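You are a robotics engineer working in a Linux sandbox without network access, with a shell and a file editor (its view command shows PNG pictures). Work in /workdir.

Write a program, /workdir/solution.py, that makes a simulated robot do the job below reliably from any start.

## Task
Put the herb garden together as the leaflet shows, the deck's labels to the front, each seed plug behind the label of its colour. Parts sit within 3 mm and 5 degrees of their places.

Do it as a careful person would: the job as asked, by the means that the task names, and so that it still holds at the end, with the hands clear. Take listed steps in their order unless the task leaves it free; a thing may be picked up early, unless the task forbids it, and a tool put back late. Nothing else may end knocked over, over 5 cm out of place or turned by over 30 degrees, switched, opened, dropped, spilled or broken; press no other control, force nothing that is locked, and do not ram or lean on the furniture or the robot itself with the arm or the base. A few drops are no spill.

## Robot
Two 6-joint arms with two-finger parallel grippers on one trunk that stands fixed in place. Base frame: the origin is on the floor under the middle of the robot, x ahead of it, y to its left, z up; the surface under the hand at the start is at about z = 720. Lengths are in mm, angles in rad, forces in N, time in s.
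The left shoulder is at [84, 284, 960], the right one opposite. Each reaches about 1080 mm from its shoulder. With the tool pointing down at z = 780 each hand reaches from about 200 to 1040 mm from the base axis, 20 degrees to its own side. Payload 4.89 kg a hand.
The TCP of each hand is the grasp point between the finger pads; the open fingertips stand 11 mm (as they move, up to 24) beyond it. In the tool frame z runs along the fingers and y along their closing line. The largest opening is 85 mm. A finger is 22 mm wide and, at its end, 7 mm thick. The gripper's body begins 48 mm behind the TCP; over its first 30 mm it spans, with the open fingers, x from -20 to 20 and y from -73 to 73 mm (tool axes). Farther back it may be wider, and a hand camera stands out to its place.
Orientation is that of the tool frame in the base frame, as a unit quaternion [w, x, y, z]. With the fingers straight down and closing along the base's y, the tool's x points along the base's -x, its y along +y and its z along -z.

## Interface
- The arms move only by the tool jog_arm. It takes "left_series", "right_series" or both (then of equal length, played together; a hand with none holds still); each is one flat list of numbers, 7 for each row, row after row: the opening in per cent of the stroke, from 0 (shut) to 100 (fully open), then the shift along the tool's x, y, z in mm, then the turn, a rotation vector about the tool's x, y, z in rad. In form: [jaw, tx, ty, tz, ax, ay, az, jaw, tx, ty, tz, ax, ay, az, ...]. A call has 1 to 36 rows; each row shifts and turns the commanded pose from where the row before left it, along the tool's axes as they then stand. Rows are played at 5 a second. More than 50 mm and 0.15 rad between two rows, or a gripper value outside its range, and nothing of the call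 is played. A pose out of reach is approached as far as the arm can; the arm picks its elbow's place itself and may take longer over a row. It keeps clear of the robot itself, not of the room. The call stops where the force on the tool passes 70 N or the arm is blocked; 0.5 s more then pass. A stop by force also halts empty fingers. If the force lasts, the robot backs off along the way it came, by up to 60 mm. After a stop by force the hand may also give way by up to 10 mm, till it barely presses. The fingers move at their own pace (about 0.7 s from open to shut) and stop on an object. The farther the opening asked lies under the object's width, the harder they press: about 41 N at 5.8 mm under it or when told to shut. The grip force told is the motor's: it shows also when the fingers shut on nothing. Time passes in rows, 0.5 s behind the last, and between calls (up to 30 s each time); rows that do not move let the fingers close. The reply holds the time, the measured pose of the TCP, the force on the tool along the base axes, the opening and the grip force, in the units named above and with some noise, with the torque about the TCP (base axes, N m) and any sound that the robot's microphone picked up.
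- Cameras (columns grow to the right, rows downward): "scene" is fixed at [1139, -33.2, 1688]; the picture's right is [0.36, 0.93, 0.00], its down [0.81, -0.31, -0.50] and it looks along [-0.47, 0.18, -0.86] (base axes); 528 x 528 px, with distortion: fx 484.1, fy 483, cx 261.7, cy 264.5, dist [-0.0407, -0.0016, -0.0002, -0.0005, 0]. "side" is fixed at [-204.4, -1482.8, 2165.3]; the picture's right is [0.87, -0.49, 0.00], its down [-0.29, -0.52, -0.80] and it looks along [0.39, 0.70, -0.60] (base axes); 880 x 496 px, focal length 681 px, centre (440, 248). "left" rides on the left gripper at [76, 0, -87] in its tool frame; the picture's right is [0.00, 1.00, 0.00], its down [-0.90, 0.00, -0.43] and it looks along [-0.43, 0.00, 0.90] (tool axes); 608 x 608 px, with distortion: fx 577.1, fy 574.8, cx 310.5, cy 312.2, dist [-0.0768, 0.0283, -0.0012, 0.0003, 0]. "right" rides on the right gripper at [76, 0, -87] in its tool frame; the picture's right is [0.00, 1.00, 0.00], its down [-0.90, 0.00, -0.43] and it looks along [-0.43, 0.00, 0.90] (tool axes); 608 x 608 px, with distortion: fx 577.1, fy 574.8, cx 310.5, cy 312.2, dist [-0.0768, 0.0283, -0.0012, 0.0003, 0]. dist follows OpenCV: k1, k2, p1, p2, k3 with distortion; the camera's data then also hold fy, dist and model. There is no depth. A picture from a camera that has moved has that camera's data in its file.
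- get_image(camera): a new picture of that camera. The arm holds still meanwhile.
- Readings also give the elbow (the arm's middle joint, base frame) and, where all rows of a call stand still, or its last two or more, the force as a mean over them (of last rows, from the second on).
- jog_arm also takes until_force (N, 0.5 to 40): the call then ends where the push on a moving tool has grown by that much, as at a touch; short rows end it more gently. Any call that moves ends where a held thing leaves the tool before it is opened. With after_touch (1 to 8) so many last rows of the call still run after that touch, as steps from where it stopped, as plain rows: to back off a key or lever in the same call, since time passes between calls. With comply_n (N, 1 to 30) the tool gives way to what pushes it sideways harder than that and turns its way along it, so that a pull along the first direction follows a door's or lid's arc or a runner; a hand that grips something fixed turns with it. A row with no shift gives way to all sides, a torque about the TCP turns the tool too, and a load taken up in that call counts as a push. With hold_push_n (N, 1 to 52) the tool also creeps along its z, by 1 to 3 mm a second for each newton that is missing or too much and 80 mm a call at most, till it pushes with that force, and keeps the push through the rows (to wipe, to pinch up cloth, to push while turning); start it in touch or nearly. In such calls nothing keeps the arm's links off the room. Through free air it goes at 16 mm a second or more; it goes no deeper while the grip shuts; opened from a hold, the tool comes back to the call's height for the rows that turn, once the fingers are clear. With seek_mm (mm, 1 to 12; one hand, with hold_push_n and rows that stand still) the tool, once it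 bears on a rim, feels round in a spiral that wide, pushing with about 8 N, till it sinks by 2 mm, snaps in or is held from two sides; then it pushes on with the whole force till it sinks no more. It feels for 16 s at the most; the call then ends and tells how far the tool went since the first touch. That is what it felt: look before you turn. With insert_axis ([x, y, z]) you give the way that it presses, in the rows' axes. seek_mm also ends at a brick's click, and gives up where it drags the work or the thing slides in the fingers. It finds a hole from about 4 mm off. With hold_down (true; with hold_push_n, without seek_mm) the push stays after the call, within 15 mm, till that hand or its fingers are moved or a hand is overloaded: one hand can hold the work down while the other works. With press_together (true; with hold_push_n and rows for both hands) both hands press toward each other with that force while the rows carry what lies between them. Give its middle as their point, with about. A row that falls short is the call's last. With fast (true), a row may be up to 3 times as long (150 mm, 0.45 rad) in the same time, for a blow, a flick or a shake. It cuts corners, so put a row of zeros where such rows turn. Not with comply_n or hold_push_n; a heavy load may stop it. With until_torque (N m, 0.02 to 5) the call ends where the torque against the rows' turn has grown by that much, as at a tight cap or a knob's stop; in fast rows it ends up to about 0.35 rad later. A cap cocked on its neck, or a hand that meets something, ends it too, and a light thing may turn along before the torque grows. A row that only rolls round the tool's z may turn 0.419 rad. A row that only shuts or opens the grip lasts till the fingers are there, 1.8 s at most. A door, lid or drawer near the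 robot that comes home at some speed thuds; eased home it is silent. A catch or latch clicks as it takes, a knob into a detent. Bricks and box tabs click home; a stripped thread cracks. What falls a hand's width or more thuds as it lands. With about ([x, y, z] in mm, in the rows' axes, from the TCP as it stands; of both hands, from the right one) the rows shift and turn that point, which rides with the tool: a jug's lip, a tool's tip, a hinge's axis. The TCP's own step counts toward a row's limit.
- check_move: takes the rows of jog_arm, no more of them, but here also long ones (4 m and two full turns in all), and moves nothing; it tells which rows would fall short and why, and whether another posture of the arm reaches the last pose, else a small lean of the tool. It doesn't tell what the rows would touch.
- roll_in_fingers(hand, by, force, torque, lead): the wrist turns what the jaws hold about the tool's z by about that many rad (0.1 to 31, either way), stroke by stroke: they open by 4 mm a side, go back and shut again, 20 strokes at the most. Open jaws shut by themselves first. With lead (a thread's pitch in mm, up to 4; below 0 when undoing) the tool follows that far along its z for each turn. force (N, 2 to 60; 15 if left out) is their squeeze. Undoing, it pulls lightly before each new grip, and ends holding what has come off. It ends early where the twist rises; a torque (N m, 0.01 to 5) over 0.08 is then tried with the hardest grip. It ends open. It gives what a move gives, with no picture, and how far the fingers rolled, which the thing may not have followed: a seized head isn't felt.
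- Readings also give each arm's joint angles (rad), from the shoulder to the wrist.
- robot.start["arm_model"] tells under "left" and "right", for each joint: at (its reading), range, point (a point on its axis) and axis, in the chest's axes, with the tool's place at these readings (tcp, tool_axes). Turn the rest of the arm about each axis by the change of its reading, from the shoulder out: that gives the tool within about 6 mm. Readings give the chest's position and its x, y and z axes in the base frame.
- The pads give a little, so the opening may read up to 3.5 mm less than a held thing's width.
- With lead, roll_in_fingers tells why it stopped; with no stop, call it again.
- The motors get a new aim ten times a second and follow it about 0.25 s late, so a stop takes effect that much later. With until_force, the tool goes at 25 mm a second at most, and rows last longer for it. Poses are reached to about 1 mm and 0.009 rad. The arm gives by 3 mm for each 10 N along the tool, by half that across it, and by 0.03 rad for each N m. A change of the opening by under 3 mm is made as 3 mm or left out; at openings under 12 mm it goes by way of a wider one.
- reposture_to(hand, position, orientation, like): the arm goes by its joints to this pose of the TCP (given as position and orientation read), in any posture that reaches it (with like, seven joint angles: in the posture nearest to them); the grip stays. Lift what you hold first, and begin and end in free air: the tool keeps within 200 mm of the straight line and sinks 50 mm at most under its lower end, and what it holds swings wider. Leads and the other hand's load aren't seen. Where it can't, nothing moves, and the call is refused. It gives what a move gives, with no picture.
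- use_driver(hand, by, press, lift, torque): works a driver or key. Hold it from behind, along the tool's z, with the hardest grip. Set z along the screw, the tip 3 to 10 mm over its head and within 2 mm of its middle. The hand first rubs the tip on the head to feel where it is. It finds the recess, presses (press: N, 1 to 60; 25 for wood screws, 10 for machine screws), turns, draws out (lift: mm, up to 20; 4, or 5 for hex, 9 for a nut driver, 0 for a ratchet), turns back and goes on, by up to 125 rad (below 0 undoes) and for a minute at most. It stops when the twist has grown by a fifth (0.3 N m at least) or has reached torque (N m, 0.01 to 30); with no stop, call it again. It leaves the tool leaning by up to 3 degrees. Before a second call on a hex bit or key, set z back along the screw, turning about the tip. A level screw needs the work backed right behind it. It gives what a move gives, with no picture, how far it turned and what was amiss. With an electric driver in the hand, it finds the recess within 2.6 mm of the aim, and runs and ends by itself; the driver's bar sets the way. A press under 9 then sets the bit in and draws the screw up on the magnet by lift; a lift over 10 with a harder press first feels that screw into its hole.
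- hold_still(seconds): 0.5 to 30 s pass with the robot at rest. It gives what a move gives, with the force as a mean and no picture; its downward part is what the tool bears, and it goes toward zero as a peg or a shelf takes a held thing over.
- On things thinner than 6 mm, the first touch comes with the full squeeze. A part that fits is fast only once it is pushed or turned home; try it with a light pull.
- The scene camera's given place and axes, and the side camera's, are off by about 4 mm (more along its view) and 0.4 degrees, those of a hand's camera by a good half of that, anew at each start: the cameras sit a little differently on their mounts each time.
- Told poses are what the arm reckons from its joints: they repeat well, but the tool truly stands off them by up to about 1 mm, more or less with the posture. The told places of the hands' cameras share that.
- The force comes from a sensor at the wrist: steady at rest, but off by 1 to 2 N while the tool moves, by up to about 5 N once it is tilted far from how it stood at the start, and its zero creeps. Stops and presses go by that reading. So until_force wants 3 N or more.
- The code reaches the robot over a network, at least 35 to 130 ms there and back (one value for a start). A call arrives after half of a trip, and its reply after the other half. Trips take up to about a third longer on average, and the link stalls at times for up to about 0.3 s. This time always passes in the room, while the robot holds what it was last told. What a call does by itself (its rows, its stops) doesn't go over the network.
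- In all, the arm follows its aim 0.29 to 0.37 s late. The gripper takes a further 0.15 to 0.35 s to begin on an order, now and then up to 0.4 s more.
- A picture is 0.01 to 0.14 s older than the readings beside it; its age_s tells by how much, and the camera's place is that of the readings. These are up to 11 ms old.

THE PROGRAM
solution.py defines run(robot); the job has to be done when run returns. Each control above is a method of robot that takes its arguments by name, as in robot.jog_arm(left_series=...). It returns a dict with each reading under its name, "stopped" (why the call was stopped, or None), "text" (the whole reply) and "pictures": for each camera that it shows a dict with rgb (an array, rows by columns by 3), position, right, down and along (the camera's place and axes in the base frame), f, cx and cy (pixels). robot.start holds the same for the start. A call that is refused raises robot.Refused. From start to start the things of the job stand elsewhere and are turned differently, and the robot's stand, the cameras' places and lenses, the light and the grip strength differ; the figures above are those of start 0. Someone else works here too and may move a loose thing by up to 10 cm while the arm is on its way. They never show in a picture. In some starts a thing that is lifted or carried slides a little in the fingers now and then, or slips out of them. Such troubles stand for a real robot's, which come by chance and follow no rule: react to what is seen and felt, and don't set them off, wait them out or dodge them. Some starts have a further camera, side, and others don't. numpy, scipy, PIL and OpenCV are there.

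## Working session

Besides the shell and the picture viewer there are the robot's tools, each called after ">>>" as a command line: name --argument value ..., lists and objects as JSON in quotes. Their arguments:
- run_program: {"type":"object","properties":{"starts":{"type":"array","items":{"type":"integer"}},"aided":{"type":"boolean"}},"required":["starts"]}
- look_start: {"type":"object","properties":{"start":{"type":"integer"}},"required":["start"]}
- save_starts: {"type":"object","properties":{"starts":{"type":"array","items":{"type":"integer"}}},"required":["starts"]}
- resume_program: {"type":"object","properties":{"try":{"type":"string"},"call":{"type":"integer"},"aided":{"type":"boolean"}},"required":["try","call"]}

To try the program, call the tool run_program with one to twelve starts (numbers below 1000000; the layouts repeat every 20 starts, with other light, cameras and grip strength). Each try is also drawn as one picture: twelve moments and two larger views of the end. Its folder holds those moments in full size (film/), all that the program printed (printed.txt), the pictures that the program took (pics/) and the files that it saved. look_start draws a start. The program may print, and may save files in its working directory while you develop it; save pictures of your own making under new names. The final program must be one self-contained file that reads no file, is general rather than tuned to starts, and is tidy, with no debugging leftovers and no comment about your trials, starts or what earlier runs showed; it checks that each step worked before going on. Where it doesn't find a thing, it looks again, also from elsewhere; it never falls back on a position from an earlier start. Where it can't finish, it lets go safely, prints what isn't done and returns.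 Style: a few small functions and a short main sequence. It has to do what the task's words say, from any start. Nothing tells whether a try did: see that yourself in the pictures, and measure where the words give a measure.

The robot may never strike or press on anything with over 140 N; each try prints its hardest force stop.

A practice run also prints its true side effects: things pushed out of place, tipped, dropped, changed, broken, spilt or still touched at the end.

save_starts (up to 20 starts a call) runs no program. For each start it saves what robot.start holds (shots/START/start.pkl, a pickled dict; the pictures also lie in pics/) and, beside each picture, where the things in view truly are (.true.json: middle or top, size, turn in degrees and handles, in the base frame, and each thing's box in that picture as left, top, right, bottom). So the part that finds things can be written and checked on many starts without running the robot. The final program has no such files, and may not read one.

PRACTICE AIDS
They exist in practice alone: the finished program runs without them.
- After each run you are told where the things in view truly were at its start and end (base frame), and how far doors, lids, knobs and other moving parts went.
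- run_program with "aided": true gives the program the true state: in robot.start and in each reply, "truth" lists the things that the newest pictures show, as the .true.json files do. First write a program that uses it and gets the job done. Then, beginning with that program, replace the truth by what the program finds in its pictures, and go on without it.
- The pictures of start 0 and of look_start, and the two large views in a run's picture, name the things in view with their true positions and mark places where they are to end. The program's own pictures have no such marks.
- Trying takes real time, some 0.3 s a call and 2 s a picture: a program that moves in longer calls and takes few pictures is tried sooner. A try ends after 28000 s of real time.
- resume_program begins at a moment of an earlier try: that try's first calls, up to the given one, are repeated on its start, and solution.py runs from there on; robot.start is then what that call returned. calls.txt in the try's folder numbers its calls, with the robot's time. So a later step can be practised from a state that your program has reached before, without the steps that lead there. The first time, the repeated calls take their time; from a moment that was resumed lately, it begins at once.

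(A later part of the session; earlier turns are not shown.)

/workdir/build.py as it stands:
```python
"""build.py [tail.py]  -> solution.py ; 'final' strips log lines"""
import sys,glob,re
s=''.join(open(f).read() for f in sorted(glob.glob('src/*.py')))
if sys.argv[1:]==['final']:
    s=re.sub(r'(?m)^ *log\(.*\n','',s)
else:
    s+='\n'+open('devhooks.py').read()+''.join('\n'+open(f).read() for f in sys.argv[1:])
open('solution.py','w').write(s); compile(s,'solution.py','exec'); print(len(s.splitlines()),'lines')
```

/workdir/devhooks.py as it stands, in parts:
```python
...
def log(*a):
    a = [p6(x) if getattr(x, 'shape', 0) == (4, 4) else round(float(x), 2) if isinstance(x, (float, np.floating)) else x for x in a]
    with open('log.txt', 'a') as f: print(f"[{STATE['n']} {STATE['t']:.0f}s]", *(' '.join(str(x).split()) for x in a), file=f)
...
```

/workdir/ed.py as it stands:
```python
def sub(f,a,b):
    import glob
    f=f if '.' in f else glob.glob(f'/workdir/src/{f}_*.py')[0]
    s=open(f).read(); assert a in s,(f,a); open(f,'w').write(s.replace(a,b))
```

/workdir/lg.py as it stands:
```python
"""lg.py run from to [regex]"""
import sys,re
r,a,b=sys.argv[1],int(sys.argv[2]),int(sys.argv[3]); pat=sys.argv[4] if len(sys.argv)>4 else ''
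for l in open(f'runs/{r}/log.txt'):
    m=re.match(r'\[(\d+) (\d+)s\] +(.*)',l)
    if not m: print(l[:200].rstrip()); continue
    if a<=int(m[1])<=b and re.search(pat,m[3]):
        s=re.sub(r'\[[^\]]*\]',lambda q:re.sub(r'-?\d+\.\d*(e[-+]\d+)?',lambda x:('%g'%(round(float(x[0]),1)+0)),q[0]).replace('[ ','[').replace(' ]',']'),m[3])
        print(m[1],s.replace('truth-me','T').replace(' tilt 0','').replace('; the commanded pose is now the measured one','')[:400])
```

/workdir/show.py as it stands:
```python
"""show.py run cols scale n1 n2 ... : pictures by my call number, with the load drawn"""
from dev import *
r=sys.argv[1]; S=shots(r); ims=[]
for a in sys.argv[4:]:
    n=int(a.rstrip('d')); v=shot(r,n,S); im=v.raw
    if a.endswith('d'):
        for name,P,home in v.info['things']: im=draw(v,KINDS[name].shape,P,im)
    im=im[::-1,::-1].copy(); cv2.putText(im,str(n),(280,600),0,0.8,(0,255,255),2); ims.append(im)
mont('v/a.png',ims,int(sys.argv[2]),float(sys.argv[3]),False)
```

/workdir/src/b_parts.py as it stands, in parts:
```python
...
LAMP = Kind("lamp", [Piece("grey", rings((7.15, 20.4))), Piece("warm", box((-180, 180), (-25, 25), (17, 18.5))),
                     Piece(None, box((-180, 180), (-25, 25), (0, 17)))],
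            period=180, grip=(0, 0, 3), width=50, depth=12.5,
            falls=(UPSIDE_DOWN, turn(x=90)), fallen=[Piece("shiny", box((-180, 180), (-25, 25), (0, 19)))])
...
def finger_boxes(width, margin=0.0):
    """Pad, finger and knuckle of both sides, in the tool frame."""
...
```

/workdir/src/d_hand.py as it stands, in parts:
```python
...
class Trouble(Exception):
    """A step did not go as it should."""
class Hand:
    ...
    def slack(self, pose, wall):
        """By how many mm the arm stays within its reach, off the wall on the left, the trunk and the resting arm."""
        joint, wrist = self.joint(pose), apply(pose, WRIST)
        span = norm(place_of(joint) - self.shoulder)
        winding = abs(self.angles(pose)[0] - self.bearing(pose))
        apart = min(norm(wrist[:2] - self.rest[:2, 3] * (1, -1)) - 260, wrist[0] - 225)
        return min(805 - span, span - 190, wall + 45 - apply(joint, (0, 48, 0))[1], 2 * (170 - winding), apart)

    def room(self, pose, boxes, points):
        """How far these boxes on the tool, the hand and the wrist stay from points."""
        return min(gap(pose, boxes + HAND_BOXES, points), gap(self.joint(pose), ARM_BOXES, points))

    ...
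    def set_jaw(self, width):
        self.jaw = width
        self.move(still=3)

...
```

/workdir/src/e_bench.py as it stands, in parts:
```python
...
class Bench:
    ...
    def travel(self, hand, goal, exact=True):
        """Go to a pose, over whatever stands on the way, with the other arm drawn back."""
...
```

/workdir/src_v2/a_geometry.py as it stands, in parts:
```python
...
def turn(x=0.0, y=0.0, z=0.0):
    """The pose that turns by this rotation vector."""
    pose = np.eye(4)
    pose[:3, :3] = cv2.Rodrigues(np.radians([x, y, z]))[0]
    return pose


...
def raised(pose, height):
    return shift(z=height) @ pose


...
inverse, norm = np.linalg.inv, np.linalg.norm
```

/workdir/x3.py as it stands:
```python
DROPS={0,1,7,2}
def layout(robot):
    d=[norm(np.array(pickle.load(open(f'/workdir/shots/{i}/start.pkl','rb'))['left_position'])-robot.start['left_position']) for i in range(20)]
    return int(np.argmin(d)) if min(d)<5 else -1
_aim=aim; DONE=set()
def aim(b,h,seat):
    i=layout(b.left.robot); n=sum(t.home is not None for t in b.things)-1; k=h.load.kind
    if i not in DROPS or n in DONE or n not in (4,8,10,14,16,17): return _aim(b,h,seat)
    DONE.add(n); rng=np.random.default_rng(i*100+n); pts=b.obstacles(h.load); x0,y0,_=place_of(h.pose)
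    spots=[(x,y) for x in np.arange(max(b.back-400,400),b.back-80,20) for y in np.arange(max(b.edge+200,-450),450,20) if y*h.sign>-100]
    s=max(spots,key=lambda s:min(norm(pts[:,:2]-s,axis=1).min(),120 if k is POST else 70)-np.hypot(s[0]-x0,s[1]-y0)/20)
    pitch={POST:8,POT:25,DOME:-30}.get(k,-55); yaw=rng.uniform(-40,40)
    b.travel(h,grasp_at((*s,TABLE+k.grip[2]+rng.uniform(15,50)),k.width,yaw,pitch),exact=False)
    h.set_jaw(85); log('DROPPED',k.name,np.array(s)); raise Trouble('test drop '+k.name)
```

```bash
cd /workdir && python3 - <<'E'
from ed import sub
sub('x3.py',"n not in (4,8,10,14,16,17)","n not in (4,8,10,14,16,17,18)")
sub('x3.py',"    spots=[(x,y)","""    if k is LAMP:
        g=raised(h.source@inverse(h.hold),110)
        g=max((g@turn(x=s*{0:45,1:60,7:70,2:30}[i]) for s in (1,-1)),key=lambda g:min(h.slack(g,b.wall),h.room(g,finger_boxes(85),pts)))
        b.travel(h,g,exact=False); h.set_jaw(85); log('DROPPED',k.name); raise Trouble('test drop lamp')
    spots=[(x,y)""")
E
python3 build.py x3.py
```

```text
1240 lines
```

>>> run_program --starts '[120,121,122,127,123,126,131,133,138,124,128,137]' --aided true

```text
start 120: the program ran to its end; ended at 753 s after 344 calls; force stops 0; side effects: none; picture: runs/023_start120/film.png
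truly, at the start (base frame, mm): herb garden tank middle [677.0, 182.0, 755.0], turned -92.0 degrees; planting deck middle [700.0, 589.0, 733.0], turned 0.0 degrees; net pot middle [786.0, 108.0, 745.0], turned -152.0 degrees; green seed plug middle [676.0, -46.0, 742.0], turned -15.0 degrees; grow dome middle [489.0, -106.0, 736.0], turned 158.0 degrees; net pot middle [431.0, 213.0, 745.0], turned -80.0 degrees; purple seed plug middle [839.0, -57.0, 742.0], turned 26.0 degrees; grow dome middle [683.0, -200.0, 736.0], turned -106.0 degrees; net pot middle [828.0, 350.0, 745.0], turned 173.0 degrees; yellow seed plug middle [558.0, -111.0, 742.0], turned 51.0 degrees; grow dome middle [596.0, -249.0, 736.0], turned -147.0 degrees; net pot middle [532.0, 701.0, 745.0], turned -141.0 degrees; orange seed plug middle [550.0, -6.0, 742.0], turned -52.0 degrees; grow dome middle [798.0, -178.0, 736.0], turned 93.0 degrees; net pot middle [797.0, 248.0, 745.0], turned -80.0 degrees; blue seed plug middle [791.0, -109.0, 742.0], turned 38.0 degrees
truly, at the end (base frame, mm): herb garden tank middle [679.0, 180.0, 755.0], turned -92.0 degrees; planting deck middle [666.0, 181.0, 770.0], turned -92.0 degrees; net pot middle [786.0, 108.0, 745.0], turned -152.0 degrees; green seed plug middle [676.0, -46.0, 742.0], turned -15.0 degrees; grow dome middle [489.0, -106.0, 736.0], turned 158.0 degrees; net pot middle [794.0, 247.0, 745.0], turned -75.0 degrees; purple seed plug middle [839.0, -57.0, 742.0], turned 26.0 degrees; grow dome middle [683.0, -200.0, 736.0], turned -106.0 degrees; net pot middle [828.0, 350.0, 745.0], turned 173.0 degrees; yellow seed plug middle [558.0, -111.0, 742.0], turned 51.0 degrees; grow dome middle [596.0, -249.0, 736.0], turned -147.0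 degrees; net pot middle [532.0, 701.0, 745.0], turned -141.0 degrees; orange seed plug middle [550.0, -6.0, 742.0], turned -52.0 degrees; grow dome middle [798.0, -178.0, 736.0], turned 93.0 degrees; net pot middle [794.0, 247.0, 782.0], turned -75.0 degrees; blue seed plug middle [791.0, -109.0, 742.0], turned 38.0 degrees
Trouble: the pot has slipped out of the hand
Trouble: the pot has not found its seat
Trouble: the fingers have missed the pot
Trouble: the fingers have missed the pot
Trouble: the fingers have missed the pot
Trouble: the fingers have missed the pot
Not fitted: pot, pot, pot, pot, pot, green plug, purple plug, yellow plug, orange plug, blue plug, dome, dome, dome, dome, dome, post, post, lamp

start 121: the program ran to its end; ended at 835 s after 471 calls; force stops 0; side effects: none; picture: runs/023_start121/film.png
truly, at the start (base frame, mm): herb garden tank middle [648.0, 156.0, 755.0], turned -92.0 degrees; planting deck middle [649.0, 549.0, 733.0], turned -3.0 degrees; net pot middle [403.0, 336.0, 745.0], turned -108.0 degrees; green seed plug middle [766.0, -22.0, 742.0], turned -43.0 degrees; grow dome middle [395.0, -344.0, 736.0], turned -74.0 degrees; net pot middle [554.0, 443.0, 745.0], turned -32.0 degrees; purple seed plug middle [637.0, -102.0, 742.0], turned -114.0 degrees; grow dome middle [699.0, -182.0, 736.0], turned -117.0 degrees; net pot middle [640.0, 432.0, 745.0], turned 41.0 degrees; yellow seed plug middle [412.0, -110.0, 742.0], turned -114.0 degrees; grow dome middle [370.0, -21.0, 736.0], turned -90.0 degrees; net pot middle [451.0, 111.0, 745.0], turned 72.0 degrees; orange seed plug middle [473.0, -42.0, 742.0], turned -84.0 degrees; grow dome middle [517.0, -219.0, 736.0], turned -80.0 degrees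; net pot middle [751.0, 159.0, 745.0], turned 39.0 degrees; blue seed plug middle [576.0, -196.0, 742.0], turned -119.0 degrees
truly, at the end (base frame, mm): herb garden tank middle [650.0, 154.0, 755.0], turned -92.0 degrees; planting deck middle [650.0, 154.0, 796.0], turned -92.0 degrees; net pot middle [643.0, 42.0, 778.0], turned -149.0 degrees; green seed plug middle [652.0, 266.0, 793.0], turned -45.0 degrees; grow dome middle [648.0, 153.0, 808.0], turned -36.0 degrees; net pot middle [646.0, 98.0, 778.0], turned -75.0 degrees; purple seed plug middle [650.0, 210.0, 793.0], turned -117.0 degrees; grow dome middle [646.0, 97.0, 808.0], turned -159.0 degrees; net pot middle [648.0, 154.0, 778.0], turned 1.0 degrees; yellow seed plug middle [648.0, 154.0, 793.0], turned -116.0 degrees; grow dome middle [650.0, 210.0, 808.0], turned -132.0 degrees; net pot middle [652.0, 265.0, 778.0], turned 71.0 degrees; orange seed plug middle [646.0, 98.0, 793.0], turned -85.0 degrees; grow dome middle [643.0, 41.0, 808.0], turned -41.0 degrees; net pot middle [650.0, 209.0, 778.0], turned -2.0 degrees; blue seed plug middle [643.0, 41.0, 793.0], turned -121.0 degrees
The herb garden is put together.

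start 122: the program ran to its end; ended at 1333 s after 733 calls; force stops 0; side effects: none; picture: runs/023_start122/film.png
truly, at the start (base frame, mm): herb garden tank middle [491.0, -29.0, 755.0], turned -92.0 degrees; planting deck middle [519.0, 434.0, 733.0], turned 171.0 degrees; net pot middle [402.0, 201.0, 745.0], turned -126.0 degrees; green seed plug middle [398.0, -118.0, 742.0], turned -99.0 degrees; grow dome middle [326.0, -318.0, 736.0], turned -119.0 degrees; net pot middle [613.0, -44.0, 745.0], turned -58.0 degrees; purple seed plug middle [542.0, -282.0, 742.0], turned -6.0 degrees; grow dome middle [618.0, -446.0, 736.0], turned 109.0 degrees; net pot middle [385.0, 283.0, 745.0], turned 103.0 degrees; yellow seed plug middle [484.0, -343.0, 742.0], turned -93.0 degrees; grow dome middle [426.0, -382.0, 736.0], turned 48.0 degrees; net pot middle [475.0, 213.0, 745.0], turned 31.0 degrees; orange seed plug middle [429.0, -246.0, 742.0], turned -9.0 degrees; grow dome middle [460.0, -561.0, 736.0], turned -5.0 degrees; net pot middle [560.0, 248.0, 745.0], turned 58.0 degrees; blue seed plug middle [455.0, -294.0, 742.0], turned 106.0 degrees
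truly, at the end (base frame, mm): herb garden tank middle [492.0, -31.0, 755.0], turned -92.0 degrees; planting deck middle [492.0, -31.0, 796.0], turned -92.0 degrees; net pot middle [493.0, 81.0, 778.0], turned -129.0 degrees; green seed plug middle [493.0, 80.0, 793.0], turned -91.0 degrees; grow dome middle [488.0, -87.0, 808.0], turned -162.0 degrees; net pot middle [486.0, -143.0, 778.0], turned -97.0 degrees; purple seed plug middle [491.0, 24.0, 793.0], turned -9.0 degrees; grow dome middle [486.0, -143.0, 808.0], turned -177.0 degrees; net pot middle [488.0, -88.0, 778.0], turned 63.0 degrees; yellow seed plug middle [490.0, -31.0, 793.0], turned -95.0 degrees; grow dome middle [492.0, 23.0, 808.0], turned 6.0 degrees; net pot middle [492.0, 24.0, 778.0], turned -11.0 degrees; orange seed plug middle [489.0, -87.0, 793.0], turned -80.0 degrees; grow dome middle [490.0, -31.0, 808.0], turned -47.0 degrees; net pot middle [490.0, -31.0, 778.0], turned 16.0 degrees; blue seed plug middle [487.0, -143.0, 793.0], turned 106.0 degrees
Trouble: the deck is no longer where it was
Trouble: the right hand did not get to its goal (stopped in row 8 (right hand): the held thing left the tool; the commanded pose is now the measured one)
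Trouble: the dome has not found its seat
Trouble: the dome has not found its seat
Trouble: the left hand did not get to its goal (stopped in row 5 (left hand): the held thing left the tool; the commanded pose is now the measured one)
The herb garden is put together.

start 127: the program ran to its end; ended at 807 s after 465 calls; force stops 0; side effects: none; picture: runs/023_start127/film.png
truly, at the start (base frame, mm): herb garden tank middle [544.0, 64.0, 755.0], turned -95.0 degrees; planting deck middle [601.0, 505.0, 733.0], turned 85.0 degrees; net pot middle [686.0, 228.0, 745.0], turned 120.0 degrees; green seed plug middle [551.0, -166.0, 742.0], turned -81.0 degrees; grow dome middle [386.0, -240.0, 736.0], turned -157.0 degrees; net pot middle [437.0, 265.0, 745.0], turned 165.0 degrees; purple seed plug middle [664.0, -129.0, 742.0], turned -98.0 degrees; grow dome middle [437.0, -444.0, 736.0], turned 95.0 degrees; net pot middle [589.0, 305.0, 745.0], turned 33.0 degrees; yellow seed plug middle [524.0, -266.0, 742.0], turned -103.0 degrees; grow dome middle [402.0, -356.0, 736.0], turned -64.0 degrees; net pot middle [436.0, 370.0, 745.0], turned 107.0 degrees; orange seed plug middle [489.0, -207.0, 742.0], turned -66.0 degrees; grow dome middle [621.0, -274.0, 736.0], turned 137.0 degrees; net pot middle [692.0, -29.0, 745.0], turned -41.0 degrees; blue seed plug middle [608.0, -175.0, 742.0], turned -99.0 degrees
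truly, at the end (base frame, mm): herb garden tank middle [545.0, 63.0, 755.0], turned -95.0 degrees; planting deck middle [546.0, 62.0, 796.0], turned -95.0 degrees; net pot middle [544.0, 63.0, 778.0], turned 74.0 degrees; green seed plug middle [552.0, 174.0, 793.0], turned -25.0 degrees; grow dome middle [544.0, 63.0, 808.0], turned -122.0 degrees; net pot middle [553.0, 175.0, 778.0], turned 160.0 degrees; purple seed plug middle [548.0, 119.0, 793.0], turned -103.0 degrees; grow dome middle [534.0, -49.0, 808.0], turned 131.0 degrees; net pot middle [548.0, 118.0, 778.0], turned 0.0 degrees; yellow seed plug middle [544.0, 63.0, 793.0], turned -96.0 degrees; grow dome middle [540.0, 7.0, 808.0], turned -28.0 degrees; net pot middle [534.0, -49.0, 778.0], turned 63.0 degrees; orange seed plug middle [539.0, 8.0, 793.0], turned -51.0 degrees; grow dome middle [553.0, 174.0, 808.0], turned 161.0 degrees; net pot middle [539.0, 7.0, 778.0], turned -87.0 degrees; blue seed plug middle [534.0, -50.0, 793.0], turned -94.0 degrees
The herb garden is put together.

start 123: the program ran to its end; ended at 881 s after 481 calls; force stops 0; side effects: none; picture: runs/023_start123/film.png
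truly, at the start (base frame, mm): herb garden tank middle [704.0, -26.0, 755.0], turned -87.0 degrees; planting deck middle [629.0, 436.0, 733.0], turned 7.0 degrees; net pot middle [613.0, 294.0, 745.0], turned -8.0 degrees; green seed plug middle [740.0, -265.0, 742.0], turned -88.0 degrees; grow dome middle [696.0, -409.0, 736.0], turned -45.0 degrees; net pot middle [842.0, 141.0, 745.0], turned 3.0 degrees; purple seed plug middle [814.0, -260.0, 742.0], turned -68.0 degrees; grow dome middle [614.0, -432.0, 736.0], turned 168.0 degrees; net pot middle [488.0, 36.0, 745.0], turned -91.0 degrees; yellow seed plug middle [492.0, -237.0, 742.0], turned -108.0 degrees; grow dome middle [469.0, -490.0, 736.0], turned 10.0 degrees; net pot middle [498.0, 191.0, 745.0], turned 81.0 degrees; orange seed plug middle [505.0, -156.0, 742.0], turned -64.0 degrees; grow dome middle [497.0, -321.0, 736.0], turned -135.0 degrees; net pot middle [637.0, 202.0, 745.0], turned -52.0 degrees; blue seed plug middle [564.0, -334.0, 742.0], turned -70.0 degrees
truly, at the end (base frame, mm): herb garden tank middle [708.0, -28.0, 755.0], turned -87.0 degrees; planting deck middle [709.0, -28.0, 796.0], turned -87.0 degrees; net pot middle [711.0, -140.0, 778.0], turned -47.0 degrees; green seed plug middle [701.0, 84.0, 793.0], turned -125.0 degrees; grow dome middle [707.0, -28.0, 808.0], turned -82.0 degrees; net pot middle [707.0, -28.0, 778.0], turned -25.0 degrees; purple seed plug middle [704.0, 29.0, 793.0], turned -65.0 degrees; grow dome middle [709.0, -84.0, 808.0], turned 127.0 degrees; net pot middle [702.0, 84.0, 778.0], turned -89.0 degrees; yellow seed plug middle [706.0, -28.0, 793.0], turned -105.0 degrees; grow dome middle [711.0, -141.0, 808.0], turned 53.0 degrees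; net pot middle [709.0, -84.0, 778.0], turned 42.0 degrees; orange seed plug middle [709.0, -83.0, 793.0], turned -61.0 degrees; grow dome middle [705.0, 28.0, 808.0], turned -173.0 degrees; net pot middle [704.0, 28.0, 778.0], turned -82.0 degrees; blue seed plug middle [711.0, -140.0, 793.0], turned -68.0 degrees
The herb garden is put together.

start 126: the program ran to its end; ended at 895 s after 502 calls; force stops 0; side effects: none; picture: runs/023_start126/film.png
truly, at the start (base frame, mm): herb garden tank middle [618.0, 20.0, 755.0], turned -89.0 degrees; planting deck middle [626.0, 461.0, 733.0], turned -10.0 degrees; net pot middle [469.0, 286.0, 745.0], turned -105.0 degrees; green seed plug middle [563.0, -195.0, 742.0], turned -97.0 degrees; grow dome middle [677.0, -358.0, 736.0], turned -124.0 degrees; net pot middle [414.0, 204.0, 745.0], turned 125.0 degrees; purple seed plug middle [719.0, -172.0, 742.0], turned -78.0 degrees; grow dome middle [444.0, -169.0, 736.0], turned -95.0 degrees; net pot middle [745.0, 31.0, 745.0], turned 71.0 degrees; yellow seed plug middle [388.0, -126.0, 742.0], turned 46.0 degrees; grow dome middle [455.0, 22.0, 736.0], turned -178.0 degrees; net pot middle [593.0, 292.0, 745.0], turned -114.0 degrees; orange seed plug middle [535.0, -242.0, 742.0], turned 142.0 degrees; grow dome middle [602.0, -435.0, 736.0], turned 2.0 degrees; net pot middle [684.0, 289.0, 745.0], turned -125.0 degrees; blue seed plug middle [653.0, -212.0, 742.0], turned -71.0 degrees
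truly, at the end (base frame, mm): herb garden tank middle [619.0, 19.0, 755.0], turned -90.0 degrees; planting deck middle [619.0, 19.0, 796.0], turned -89.0 degrees; net pot middle [618.0, -94.0, 778.0], turned -145.0 degrees; green seed plug middle [615.0, 130.0, 793.0], turned -125.0 degrees; grow dome middle [618.0, -38.0, 808.0], turned -163.0 degrees; net pot middle [615.0, 130.0, 778.0], turned 126.0 degrees; purple seed plug middle [617.0, 75.0, 793.0], turned -78.0 degrees; grow dome middle [615.0, 131.0, 808.0], turned -65.0 degrees; net pot middle [617.0, 19.0, 778.0], turned 33.0 degrees; yellow seed plug middle [617.0, 20.0, 793.0], turned 47.0 degrees; grow dome middle [617.0, 74.0, 808.0], turned 143.0 degrees; net pot middle [616.0, 74.0, 778.0], turned -153.0 degrees; orange seed plug middle [617.0, -37.0, 793.0], turned 144.0 degrees; grow dome middle [618.0, -94.0, 808.0], turned -37.0 degrees; net pot middle [618.0, -38.0, 778.0], turned -164.0 degrees; blue seed plug middle [617.0, -94.0, 793.0], turned -21.0 degrees
Trouble: the pot is no longer where it was
The herb garden is put together.

start 131: the program ran to its end; ended at 925 s after 522 calls; force stops 0; side effects: none; picture: runs/023_start131/film.png
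truly, at the start (base frame, mm): herb garden tank middle [542.0, 32.0, 755.0], turned -88.0 degrees; planting deck middle [569.0, 487.0, 733.0], turned 6.0 degrees; net pot middle [347.0, 68.0, 745.0], turned -151.0 degrees; green seed plug middle [564.0, -234.0, 742.0], turned -103.0 degrees; grow dome middle [334.0, -252.0, 736.0], turned 123.0 degrees; net pot middle [572.0, 294.0, 745.0], turned -85.0 degrees; purple seed plug middle [665.0, -101.0, 742.0], turned 20.0 degrees; grow dome middle [467.0, -368.0, 736.0], turned -19.0 degrees; net pot middle [354.0, 143.0, 745.0], turned 119.0 degrees; yellow seed plug middle [444.0, -305.0, 742.0], turned -74.0 degrees; grow dome middle [337.0, -6.0, 736.0], turned -22.0 degrees; net pot middle [259.0, 185.0, 745.0], turned 150.0 degrees; orange seed plug middle [375.0, -104.0, 742.0], turned -73.0 degrees; grow dome middle [652.0, -236.0, 736.0], turned 174.0 degrees; net pot middle [512.0, 347.0, 745.0], turned -178.0 degrees; blue seed plug middle [404.0, -197.0, 742.0], turned -76.0 degrees
truly, at the end (base frame, mm): herb garden tank middle [545.0, 31.0, 755.0], turned -89.0 degrees; planting deck middle [545.0, 31.0, 796.0], turned -89.0 degrees; net pot middle [542.0, 143.0, 778.0], turned -150.0 degrees; green seed plug middle [541.0, 142.0, 793.0], turned -102.0 degrees; grow dome middle [544.0, -25.0, 808.0], turned 89.0 degrees; net pot middle [542.0, 86.0, 778.0], turned -123.0 degrees; purple seed plug middle [542.0, 86.0, 793.0], turned 13.0 degrees; grow dome middle [544.0, 31.0, 808.0], turned -58.0 degrees; net pot middle [543.0, 31.0, 778.0], turned 71.0 degrees; yellow seed plug middle [543.0, 31.0, 793.0], turned -75.0 degrees; grow dome middle [543.0, 86.0, 808.0], turned -61.0 degrees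; net pot middle [545.0, -82.0, 778.0], turned -179.0 degrees; orange seed plug middle [544.0, -25.0, 793.0], turned -73.0 degrees; grow dome middle [542.0, 143.0, 808.0], turned -156.0 degrees; net pot middle [544.0, -26.0, 778.0], turned 143.0 degrees; blue seed plug middle [545.0, -82.0, 793.0], turned -76.0 degrees
Trouble: the yellow plug is no longer where it was
The herb garden is put together.

start 133: the program ran to its end; ended at 932 s after 528 calls; force stops 0; side effects: none; picture: runs/023_start133/film.png
truly, at the start (base frame, mm): herb garden tank middle [535.0, 77.0, 755.0], turned -90.0 degrees; planting deck middle [566.0, 496.0, 733.0], turned -2.0 degrees; net pot middle [673.0, 158.0, 745.0], turned -32.0 degrees; green seed plug middle [397.0, -49.0, 742.0], turned 87.0 degrees; grow dome middle [454.0, -338.0, 736.0], turned 140.0 degrees; net pot middle [466.0, 385.0, 745.0], turned -154.0 degrees; purple seed plug middle [622.0, -156.0, 742.0], turned 33.0 degrees; grow dome middle [594.0, -403.0, 736.0], turned -120.0 degrees; net pot middle [371.0, 262.0, 745.0], turned 150.0 degrees; yellow seed plug middle [547.0, -148.0, 742.0], turned -61.0 degrees; grow dome middle [362.0, -205.0, 736.0], turned -123.0 degrees; net pot middle [442.0, 179.0, 745.0], turned -38.0 degrees; orange seed plug middle [470.0, -206.0, 742.0], turned -86.0 degrees; grow dome middle [436.0, -480.0, 736.0], turned -53.0 degrees; net pot middle [459.0, 611.0, 745.0], turned 57.0 degrees; blue seed plug middle [397.0, -113.0, 742.0], turned -66.0 degrees
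truly, at the end (base frame, mm): herb garden tank middle [536.0, 76.0, 755.0], turned -90.0 degrees; planting deck middle [536.0, 76.0, 796.0], turned -90.0 degrees; net pot middle [534.0, 131.0, 778.0], turned 8.0 degrees; green seed plug middle [534.0, 188.0, 793.0], turned 87.0 degrees; grow dome middle [534.0, 75.0, 808.0], turned 99.0 degrees; net pot middle [534.0, 20.0, 778.0], turned -113.0 degrees; purple seed plug middle [534.0, 131.0, 793.0], turned 33.0 degrees; grow dome middle [534.0, 20.0, 808.0], turned -80.0 degrees; net pot middle [534.0, 75.0, 778.0], turned 110.0 degrees; yellow seed plug middle [533.0, 76.0, 793.0], turned 7.0 degrees; grow dome middle [535.0, 131.0, 808.0], turned -163.0 degrees; net pot middle [534.0, 188.0, 778.0], turned -39.0 degrees; orange seed plug middle [534.0, 20.0, 793.0], turned -86.0 degrees; grow dome middle [534.0, -35.0, 808.0], turned -12.0 degrees; net pot middle [534.0, -36.0, 778.0], turned 17.0 degrees; blue seed plug middle [534.0, -37.0, 793.0], turned -65.0 degrees
Trouble: the pot is no longer where it was
Trouble: the left hand did not get to its goal (stopped in row 5 (left hand): the held thing left the tool; the commanded pose is now the measured one)
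The herb garden is put together.

start 138: the program ran to its end; ended at 838 s after 467 calls; force stops 0; side effects: none; picture: runs/023_start138/film.png
truly, at the start (base frame, mm): herb garden tank middle [677.0, 121.0, 755.0], turned -91.0 degrees; planting deck middle [700.0, 539.0, 733.0], turned 0.0 degrees; net pot middle [460.0, 159.0, 745.0], turned -101.0 degrees; green seed plug middle [644.0, -98.0, 742.0], turned -83.0 degrees; grow dome middle [823.0, -142.0, 736.0], turned -70.0 degrees; net pot middle [521.0, 357.0, 745.0], turned -95.0 degrees; purple seed plug middle [723.0, -143.0, 742.0], turned -93.0 degrees; grow dome middle [488.0, -74.0, 736.0], turned 138.0 degrees; net pot middle [669.0, 632.0, 745.0], turned -5.0 degrees; yellow seed plug middle [612.0, -157.0, 742.0], turned -87.0 degrees; grow dome middle [816.0, -34.0, 736.0], turned 161.0 degrees; net pot middle [815.0, 227.0, 745.0], turned 126.0 degrees; orange seed plug middle [476.0, -1.0, 742.0], turned 16.0 degrees; grow dome middle [453.0, -149.0, 736.0], turned -144.0 degrees; net pot middle [601.0, 415.0, 745.0], turned 118.0 degrees; blue seed plug middle [750.0, -194.0, 742.0], turned -113.0 degrees
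truly, at the end (base frame, mm): herb garden tank middle [679.0, 119.0, 755.0], turned -91.0 degrees; planting deck middle [679.0, 118.0, 796.0], turned -91.0 degrees; net pot middle [678.0, 231.0, 778.0], turned -103.0 degrees; green seed plug middle [677.0, 230.0, 793.0], turned -144.0 degrees; grow dome middle [675.0, 6.0, 808.0], turned -112.0 degrees; net pot middle [678.0, 118.0, 778.0], turned -136.0 degrees; purple seed plug middle [678.0, 174.0, 793.0], turned -106.0 degrees; grow dome middle [679.0, 230.0, 808.0], turned 107.0 degrees; net pot middle [675.0, 7.0, 778.0], turned -47.0 degrees; yellow seed plug middle [677.0, 118.0, 793.0], turned -88.0 degrees; grow dome middle [678.0, 118.0, 808.0], turned 121.0 degrees; net pot middle [678.0, 174.0, 778.0], turned 166.0 degrees; orange seed plug middle [676.0, 62.0, 793.0], turned 15.0 degrees; grow dome middle [677.0, 61.0, 808.0], turned 176.0 degrees; net pot middle [677.0, 62.0, 778.0], turned 77.0 degrees; blue seed plug middle [674.0, 7.0, 793.0], turned -104.0 degrees
The herb garden is put together.

start 124: the program ran to its end; ended at 779 s after 464 calls; force stops 0; side effects: none; picture: runs/023_start124/film.png
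truly, at the start (base frame, mm): herb garden tank middle [704.0, 31.0, 755.0], turned -91.0 degrees; planting deck middle [620.0, 450.0, 733.0], turned 25.0 degrees; net pot middle [653.0, 287.0, 745.0], turned 52.0 degrees; green seed plug middle [641.0, -205.0, 742.0], turned 42.0 degrees; grow dome middle [812.0, -156.0, 736.0], turned 129.0 degrees; net pot middle [524.0, -46.0, 745.0], turned 80.0 degrees; purple seed plug middle [721.0, -230.0, 742.0], turned -67.0 degrees; grow dome middle [685.0, -378.0, 736.0], turned -36.0 degrees; net pot middle [478.0, 183.0, 745.0], turned -46.0 degrees; yellow seed plug middle [493.0, -173.0, 742.0], turned -87.0 degrees; grow dome middle [594.0, -394.0, 736.0], turned 54.0 degrees; net pot middle [394.0, 203.0, 745.0], turned 177.0 degrees; orange seed plug middle [570.0, -197.0, 742.0], turned -102.0 degrees; grow dome middle [784.0, -259.0, 736.0], turned -147.0 degrees; net pot middle [836.0, 115.0, 745.0], turned 20.0 degrees; blue seed plug middle [635.0, -281.0, 742.0], turned -124.0 degrees
truly, at the end (base frame, mm): herb garden tank middle [705.0, 30.0, 755.0], turned -91.0 degrees; planting deck middle [705.0, 30.0, 796.0], turned -91.0 degrees; net pot middle [703.0, 30.0, 778.0], turned 11.0 degrees; green seed plug middle [704.0, 143.0, 793.0], turned 32.0 degrees; grow dome middle [705.0, 142.0, 808.0], turned 160.0 degrees; net pot middle [702.0, -26.0, 778.0], turned 39.0 degrees; purple seed plug middle [704.0, 87.0, 793.0], turned -68.0 degrees; grow dome middle [702.0, 31.0, 808.0], turned 3.0 degrees; net pot middle [704.0, 142.0, 778.0], turned -46.0 degrees; yellow seed plug middle [703.0, 30.0, 793.0], turned -88.0 degrees; grow dome middle [700.0, -82.0, 808.0], turned 92.0 degrees; net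 pot middle [701.0, -82.0, 778.0], turned 137.0 degrees; orange seed plug middle [702.0, -26.0, 793.0], turned -103.0 degrees; grow dome middle [705.0, 86.0, 808.0], turned 172.0 degrees; net pot middle [705.0, 86.0, 778.0], turned -21.0 degrees; blue seed plug middle [701.0, -83.0, 793.0], turned -125.0 degrees
The herb garden is put together.

start 128: the program ran to its end; ended at 925 s after 532 calls; force stops 0; side effects: none; picture: runs/023_start128/film.png
truly, at the start (base frame, mm): herb garden tank middle [673.0, -37.0, 755.0], turned -91.0 degrees; planting deck middle [592.0, 422.0, 733.0], turned -1.0 degrees; net pot middle [631.0, 224.0, 745.0], turned 128.0 degrees; green seed plug middle [588.0, -265.0, 742.0], turned -110.0 degrees; grow dome middle [346.0, -258.0, 736.0], turned -35.0 degrees; net pot middle [438.0, 259.0, 745.0], turned 78.0 degrees; purple seed plug middle [797.0, -196.0, 742.0], turned 75.0 degrees; grow dome middle [634.0, -396.0, 736.0], turned -28.0 degrees; net pot middle [553.0, 187.0, 745.0], turned -178.0 degrees; yellow seed plug middle [464.0, -265.0, 742.0], turned -68.0 degrees; grow dome middle [391.0, -405.0, 736.0], turned -66.0 degrees; net pot middle [652.0, 300.0, 745.0], turned 13.0 degrees; orange seed plug middle [540.0, -298.0, 742.0], turned 67.0 degrees; grow dome middle [754.0, -375.0, 736.0], turned -147.0 degrees; net pot middle [789.0, -12.0, 745.0], turned -80.0 degrees; blue seed plug middle [739.0, -295.0, 742.0], turned -117.0 degrees
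truly, at the end (base frame, mm): herb garden tank middle [675.0, -38.0, 755.0], turned -92.0 degrees; planting deck middle [676.0, -38.0, 796.0], turned -92.0 degrees; net pot middle [670.0, -150.0, 778.0], turned -177.0 degrees; green seed plug middle [676.0, 74.0, 793.0], turned -101.0 degrees; grow dome middle [676.0, 18.0, 808.0], turned -93.0 degrees; net pot middle [672.0, -94.0, 778.0], turned 36.0 degrees; purple seed plug middle [675.0, 17.0, 793.0], turned 83.0 degrees; grow dome middle [674.0, -38.0, 808.0], turned -70.0 degrees; net pot middle [677.0, 74.0, 778.0], turned -166.0 degrees; yellow seed plug middle [675.0, -38.0, 793.0], turned -59.0 degrees; grow dome middle [671.0, -150.0, 808.0], turned -27.0 degrees; net pot middle [675.0, 18.0, 778.0], turned -29.0 degrees; orange seed plug middle [672.0, -94.0, 793.0], turned 75.0 degrees; grow dome middle [677.0, 74.0, 808.0], turned -119.0 degrees; net pot middle [674.0, -38.0, 778.0], turned -120.0 degrees; blue seed plug middle [670.0, -150.0, 793.0], turned -109.0 degrees
Trouble: the left hand did not get to its goal (stopped in row 5 (left hand): the held thing left the tool; the commanded pose is now the measured one)
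The herb garden is put together.

start 137: the program ran to its end; ended at 811 s after 474 calls; force stops 0; side effects: none; picture: runs/023_start137/film.png
truly, at the start (base frame, mm): herb garden tank middle [698.0, 8.0, 755.0], turned -88.0 degrees; planting deck middle [599.0, 437.0, 733.0], turned 177.0 degrees; net pot middle [461.0, 212.0, 745.0], turned -118.0 degrees; green seed plug middle [653.0, -216.0, 742.0], turned -159.0 degrees; grow dome middle [809.0, -215.0, 736.0], turned -161.0 degrees; net pot middle [840.0, 92.0, 745.0], turned -73.0 degrees; purple seed plug middle [748.0, -259.0, 742.0], turned -59.0 degrees; grow dome middle [770.0, -335.0, 736.0], turned -106.0 degrees; net pot middle [795.0, 351.0, 745.0], turned 69.0 degrees; yellow seed plug middle [461.0, -200.0, 742.0], turned -125.0 degrees; grow dome middle [779.0, -518.0, 736.0], turned -94.0 degrees; net pot middle [680.0, 299.0, 745.0], turned -16.0 degrees; orange seed plug middle [587.0, -290.0, 742.0], turned -108.0 degrees; grow dome middle [471.0, -342.0, 736.0], turned 77.0 degrees; net pot middle [817.0, -53.0, 745.0], turned 39.0 degrees; blue seed plug middle [676.0, -353.0, 742.0], turned -94.0 degrees
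truly, at the end (base frame, mm): herb garden tank middle [699.0, 7.0, 755.0], turned -88.0 degrees; planting deck middle [700.0, 7.0, 796.0], turned -88.0 degrees; net pot middle [693.0, 119.0, 778.0], turned -115.0 degrees; green seed plug middle [693.0, 118.0, 793.0], turned 172.0 degrees; grow dome middle [694.0, 119.0, 808.0], turned 171.0 degrees; net pot middle [696.0, 63.0, 778.0], turned -111.0 degrees; purple seed plug middle [696.0, 63.0, 793.0], turned -56.0 degrees; grow dome middle [697.0, 63.0, 808.0], turned -143.0 degrees; net pot middle [701.0, -49.0, 778.0], turned 62.0 degrees; yellow seed plug middle [698.0, 7.0, 793.0], turned -123.0 degrees; grow dome middle [702.0, -106.0, 808.0], turned -133.0 degrees; net pot middle [698.0, 7.0, 778.0], turned -53.0 degrees; orange seed plug middle [700.0, -49.0, 793.0], turned -107.0 degrees; grow dome middle [697.0, 6.0, 808.0], turned 39.0 degrees; net pot middle [702.0, -105.0, 778.0], turned 82.0 degrees; blue seed plug middle [703.0, -105.0, 793.0], turned -92.0 degrees
The herb garden is put together.
```

```bash
cd /workdir; python3 lg.py 023_start120 30 125 | cut -c1-200
```

```text
39 calibrate right [-1.7 1.5 -2.3 -0.1 -0.1 0 1 -0.1 0 0 0 0] 1.0 9
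43 front 0.76
43 detect tank [1] [1]
43 detect deck [1] [1]
43 detect lamp [1] [1]
43 detect stand [0.9 0.6] [1 1]
43 posts [0.9 97 0.9 95]
43 detect pot [1 1 1 1 0.9] [1 1 1 1 1]
43 detect green plug [1] [1]
43 detect purple plug [1] [1]
43 detect yellow plug [1] [1]
43 detect orange plug [1] [1]
43 detect blue plug [1] [1]
43 detect dome [1 1 1 1 1 0.7 0.6] [1 1 1 1 1 1 1]
43 borders 885.55 748.99 -441.95 283.08
43 SNAP survey
46 see deck [0.7 -0.3 0] 1.0 T [0.4 1.2 0] yaw -0.0
46 PICK deck left [699.6 587.8 720] [0 0 1] 0.08 [0 0 0]
50 see deck [0.2 0.2 0] 0.99 T [0.2 0.9 0] yaw 0.1
53 hold [0.1 0 -0.9 0 -0.4 0] 1.0 5.9 T [0.6 0.8 -0.2] yaw 0.0
55 hold [-0.2 0.3 -0.9 0 0.1 0] 0.95 5.9 T [0 0.4 -2.3] yaw -0.1
57 hold [-0.1 0.3 0.3 0 -0.1 0] 0.96 5.9 T [-0.1 0.5 -1.5] yaw 0.4
57 aim [0.5 -0.2 0 0 0 0] 0.98 78 T [0.5 0.5 0] yaw 0.2
59 hold [-0.2 0 -0.1 0 0.2 0] 0.96 5.9 T [-0.6 -0.2 -1.9] tilt 7 yaw 0.3
60 lead (-3, -3, 84, 7, 2) [-0.1 -0.1 0.1 0 0.3 0] [-0.2 0.1 -1.2] [0 -0.1 0]
61 hold [-0.1 -0.1 0.3 0 0 0] 0.94 5.9 T [0.4 0.3 -2] tilt 7 yaw 0.4
62 lead (-3, -3, 75, 7, 2) [0.6 0.7 -0.1 0.1 -0.2 0] [-0.6 0.1 -1.1] [0 -0.1 0]
63 hold [-0.1 0 0 0 0 0] 0.94 5.9 T [0.4 -0.2 -1.7] tilt 7 yaw 0.4
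64 lead (-3, -3, 66, 7, 2) [-0.4 0.4 0.3 -0.1 0.2 0] [-0.2 0.2 -1.1] [-0.1 -0.1 0.1]
65 hold [-0.1 0.1 -0.1 0 0.1 0] 0.94 5.9 T [-0.4 0.6 -1] tilt 7 yaw 0.4
66 lead (1.5, -3, 66, 7, 2) [1.3 0 -0.3 0 -0.1 0] [0.2 3.5 -0.6] [-0.1 -0.1 0]
67 hold [0 -0.2 0.6 0 0 0.1] 0.94 5.9 T [0.5 0.4 -1.2] tilt 7 yaw 0.4
68 lead (1.8, -3, 66.5, 7, 0) [-0.1 0.3 -0.6 -0.1 0.2 0.1] [-1.1 5.2 -0.4] [0 -0.1 -0.2]
69 hold [0 -0.3 0.1 0 -0.1 0.1] 1.0 5.9 T [0.5 0.3 -0.4] tilt 7 yaw 0.3
70 lead (1.5, 2.3, 66.5, 7, 0) [-0.3 -1.3 0.4 0.2 0.1 0.1] [-4.3 2.5 -0.5] [0.1 0 -0.2]
71 hold [0 -0.2 0.2 0 -0.2 0.1] 0.96 5.9 T [1 0.3 -0.7] tilt 7 yaw 0.4
72 lead (1.5, 2.8, 65, 0, 0) [-1 -0.2 0.1 0.3 -0.3 -0.1] [-4.3 2.6 -0.8] [0.1 0 -0.2]
73 insert True [2.9 -2.7 0.6] 5.9
77 aim [2.1 1.5 0 0 0 0.1] 0.91 46 T [1 0.7 0] yaw 0.1
77 after [0.6 0.5 0 -0.4 -0.1 0] 1.0 T [2.5 -2.5 0] yaw 0.2
77 SNAP deck
79 see pot [-0.5 0.3 0] 1.0 T [0.8 0.5 0.4]
79 PICK pot left [430.2 212.6 720] [0 0 1] 0.08 [0 0 0]
83 see pot [0.3 0 0] 1.0 T [0.4 0.4 0.4]
86 hold [-0.6 -0.9 -0.5 0 0 0] 0.98 34.4 T [0.8 0.6 0.2]
88 hold [-0.1 0.2 0.5 0 0 0] 0.81 34.4 T [0.3 0.4 0.6] tilt 1
88 aim [0.7 0.5 0 0 0 0] 1.0 279 T [0.5 1.4 0] yaw 0.2
91 line [0 0.1 6.8 -0.1 -0.2 0]
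92 insert True [0.1 0.1 5.8] 33.5
93 hold [0 0.1 5.8 0 0 0] 0.67 33.5 T [0.9 0.4 0.4]
94 SEEK [0.5 2.9 9.4]
94 CAUGHT pot
95 TROUBLE the pot has slipped out of the hand
119 detect tank [1] [1]
119 detect lamp [1] [1]
119 detect stand [0.9] [1]
119 posts [1 91 0.9 93]
119 detect pot [1 1 0.9 0.9] [1 1 1 1]
119 detect green plug [1] [1]
119 detect purple plug [1] [1]
119 detect yellow plug [1] [1]
119 detect orange plug [1] [1]
119 detect blue plug [1] [1]
119 detect dome [1 1 1 1 1 0.7 0.7] [1 1 1 1 1 1 1]
119 borders 883.62 742.95 -441.95 280.0
119 SNAP survey
121 see pot [0.1 0 0] 1.0 T [0.7 0.7 0.4]
121 PICK pot left [796.3 247.3 720] [0 0 1] 0.08 [0 0 0]
125 see pot [0.1 0.1 0] 1.0 T [0.6 0.6 0.4]
```

```bash
cd /workdir && sed -n 86,100p runs/023_start120/calls_full.txt | cut -c1-420; python3 lg.py 023_start120 125 200 | cut -c1-160 | head -60; python3 show.py 023_start120 2 1 77 88 93 130
```

```text
86 get_image {'camera': 'left'} None | 
87 jog_arm {'left_series': 11} None | clock: 153.1 ; position: [679.6, 291.4, 886.3] ; wrist_force: [-0.6, 0.1, 0.3] ; mean force: [-0.19, 0.09, 0.15] ; torque: [-0.01, -0.08, 0.01] ; width: 34.4 ; grasp_force: 24.8
88 get_image {'camera': 'left'} None | 
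89 jog_arm {'left_series': 3} None | clock: 154.7 ; position: [679.6, 291.3, 886.3] ; wrist_force: [-0.2, 0.0, 0.3] ; mean force: [-0.42, 0.09, 0.03] ; torque: [-0.01, -0.03, 0.01] ; width: 34.4 ; grasp_force: 25.1
90 jog_arm {'left_series': 3, 'until_force': 8} None | clock: 156.6 ; position: [679.6, 291.6, 866.7] ; wrist_force: [-0.6, 0.1, 0.2] ; mean force: [-0.37, -0.02, 0.3] ; torque: [-0.02, -0.1, 0.03] ; width: 34.4 ; grasp_force: 24.1
91 jog_arm {'left_series': 3, 'until_force': 8} None | clock: 158.0 ; position: [679.6, 291.5, 858.3] ; wrist_force: [-0.6, -0.1, 0.3] ; mean force: [-0.39, -0.11, 0.28] ; torque: [0.01, -0.08, 0.02] ; width: 34.4 ; grasp_force: 24.9
92 jog_arm {'left_series': 22, 'until_force': 5} stopped in row 18 (left hand): the force on the tool changed by as much as was asked; the commanded pose now lies on the row's line, as far along as the tool got | clock: 162.1 ; position: [679.9, 291.4, 823.3] ; wrist_force: [-0.3, -0.1, 1.1] ; torque: [-0.02, -0.06, 0.01] ; width: 33.5 ; grasp_force: 28.3 ; stopped in row 18 (left hand): the force on the tool changed
93 get_image {'camera': 'left'} None | 
94 jog_arm {'left_series': 3, 'hold_push_n': 8, 'seek_mm': 3, 'insert_axis': [0.006073728425568838, 0.0038845471793549215, 0.9999740097203645]} stopped in row 3 (left hand): the held thing left the tool; the commanded pose is now the measured one | clock: 166.2 ; position: [680.3, 294.1, 826.9] ; wrist_force: [-0.4, -0.3, 1.5] ; mean force: [-1.04, 0.27, 8.45] ; torque: [0.07, -0.13, 0.0] ; width: 22.9 ; grasp_force:
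95 jog_arm {'left_series': 6} None | clock: 168.2 ; position: [679.8, 291.5, 886.2] ; wrist_force: [-0.6, 0.1, 0.3] ; mean force: [-0.47, -0.1, 0.05] ; torque: [-0.01, -0.1, 0.02] ; width: 25.7 ; grasp_force: 0.0
96 jog_arm {'left_series': 3} None | clock: 169.9 ; position: [679.7, 291.5, 886.2] ; wrist_force: [-0.7, 0.0, 0.3] ; mean force: [-0.6, -0.06, 0.28] ; torque: [0.0, -0.12, 0.02] ; width: 34.7 ; grasp_force: 0.0
97 jog_arm {'left_series': 5} None | clock: 171.6 ; position: [680.0, 291.6, 965.8] ; wrist_force: [-0.8, 0.1, -0.4] ; mean force: [-0.9, 0.24, -0.19] ; torque: [-0.03, -0.13, -0.02] ; width: 34.7 ; grasp_force: 0.0
98 jog_arm {'left_series': 15} None | clock: 175.4 ; position: [299.6, 448.6, 1149.4] ; wrist_force: [-0.4, -0.3, -0.4] ; mean force: [-1.15, -0.12, 0.0] ; torque: [0.03, -0.06, 0.01] ; width: 34.7 ; grasp_force: 0.0
99 jog_arm {'right_series': 10} None | clock: 178.1 ; position: [511.5, -369.4, 1163.8] ; wrist_force: [0.0, -0.1, -1.1] ; mean force: [-0.05, 0.42, -0.18] ; torque: [-0.02, 0.07, -0.03] ; width: 85.2 ; grasp_force: 0.0
100 get_image {'camera': 'right'} None | 
125 see pot [0.1 0.1 0] 1.0 T [0.6 0.6 0.4]
128 hold [0.2 -0.5 -0.1 0 0 0] 1.0 34.4 T [0.6 0.1 0.6]
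130 hold [-0.1 0 0 0 0 0] 0.76 34.4 T [0.1 0.5 0.7] tilt 1
130 aim [-0.1 -0.1 0 0 0 0] 1.0 278 T [0.7 0.5 0] yaw 0.1
133 line [0 -0.3 6.6 0 0 -0.4]
134 insert True [0.1 -0.1 37.9] 34.4
135 hold [-0.2 -0.2 0.3 0 0 0] 0.52 34.4 T [0.2 0.9 0.8] tilt 1
136 SEEK [3.1 0.5 35]
136 CAUGHT pot
138 hold [-0.4 -0.1 -0.4 0 0 0] 0.53 33.5 T [-0.8 0.9 1] tilt 2
138 aim [-0.1 0.6 0 0 0 0.1] 1.0 277 T [0.1 0.4 0] yaw 0.1
141 line [-0.1 -0.1 7.1 -0.1 0.1 0]
142 insert True [0.4 -0.2 35] 33.5
143 hold [-0.2 -0.1 -0.3 0 0 0] 0.62 33.5 T [-0.5 0.8 1.1] tilt 2
144 SEEK [1.4 1.2 34.1]
144 CAUGHT pot
146 hold [-0.4 -0.1 -1.7 0 0 0] 0.58 33.5 T [-0.6 1 1.2]
146 aim [0 0 0 0 0 0] 1.0 275 T [0.1 0.4 0] yaw 0.1
149 line [0.1 -0.1 6.8 -0.1 -0.2 0.4]
150 insert True [0 0.2 34.3] 33.5
151 hold [-0.2 -0.1 -1.2 0 0 0] 0.55 33.5 T [-0.4 0.5 0.9] tilt 1
152 SEEK [1.2 1.1 33.2]
152 CAUGHT pot
154 hold [0 1.3 1.9 0 0 0] 0.38 34.1 T [-0.4 -0.9 5] tilt 1
154 aim [0.1 -0.1 0 0 0 0] 1.0 277 T [0.2 0.6 0] yaw 0.1
157 line [-0.2 -0.4 7.4 0.5 0.2 -0.1]
158 insert True [0.4 -0.7 33.2] 34.1
159 hold [0.1 -0.2 2.4 0 0 0] 0.35 34.1 T [0 1 5.6] tilt 1
160 SEEK [2.5 -0.8 33]
160 CAUGHT pot
162 hold [0.1 -0.1 1.5 0 0 0] 0.34 33.5 T [0.6 0.7 5.7]
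162 aim [-0.1 0.1 0 0 0 0] 1.0 281 T [0.1 0.5 0] yaw 0.1
165 line [-0.6 0.2 6.8 0.2 0 0.2]
166 line [0.6 0 5.1 0.2 -0.1 0.2]
167 line [0.8 0.2 2.8 0.2 -0.1 0.2]
168 insert True [0.6 0 33.2] 33.5
169 hold [0.1 -0.3 2 0 0 0] 0.36 33.5 T [0.4 0.5 5.2] tilt 1
170 SEEK [2 0.7 32.9]
170 CAUGHT pot
172 hold [0 0.6 1.6 0 0 0] 0.37 33.5 T [-0.1 -0.2 5.9] tilt 1
172 aim [0 0 0 0 0 0] 1.0 277 T [0.1 0.5 0] yaw 0.2
175 line [-0.1 -0.1 6.8 0 -0.3 0.1]
176 insert True [-0.4 -0.1 32.9] 33.5
177 hold [0.1 0.2 2 0 0 0] 0.34 33.5 T [0.1 0.3 5.5] tilt 1
178 SEEK [0.1 1.3 32.6]
178 CAUGHT pot
180 hold [0.1 -0.1 1.9 0 0 0] 0.35 33.5 T [0.6 0.8 5.8]
180 aim [-0.2 -0.5 0 0 0 0.1] 1.0 278 T [0.5 0.2 0] yaw 0.1
183 line [0.4 -0.1 7 0.2 -0.2 -0.1]
184 insert True [0.2 0 32.8] 33.5
185 hold [0.2 -0.5 1.4 0 0 0] 0.39 33.5 T [0.2 0.5 5] tilt 1
186 SEEK [1.9 1.1 32.7]
186 CAUGHT pot
188 hold [0.1 -0.1 1.5 0 0 0] 0.35 33.5 T [0.9 1 5.8]
188 aim [-0.2 0.2 0 0 0 0] 1.0 277 T [0.3 0 0] yaw 0.1
191 line [0.2 0.6 6.7 -0.2 -0.2 -0.1]
192 line [-0.2 -0.3 4.7 -0.2 -0.2 -0.1]
193 insert True [-0.4 0 32.7] 33.5
194 hold [0.2 -0.3 1.5 0 0 0] 0.39 33.5 T [0.6 0.5 5.2]
195 SEEK [1.9 0.9 32.7]
```

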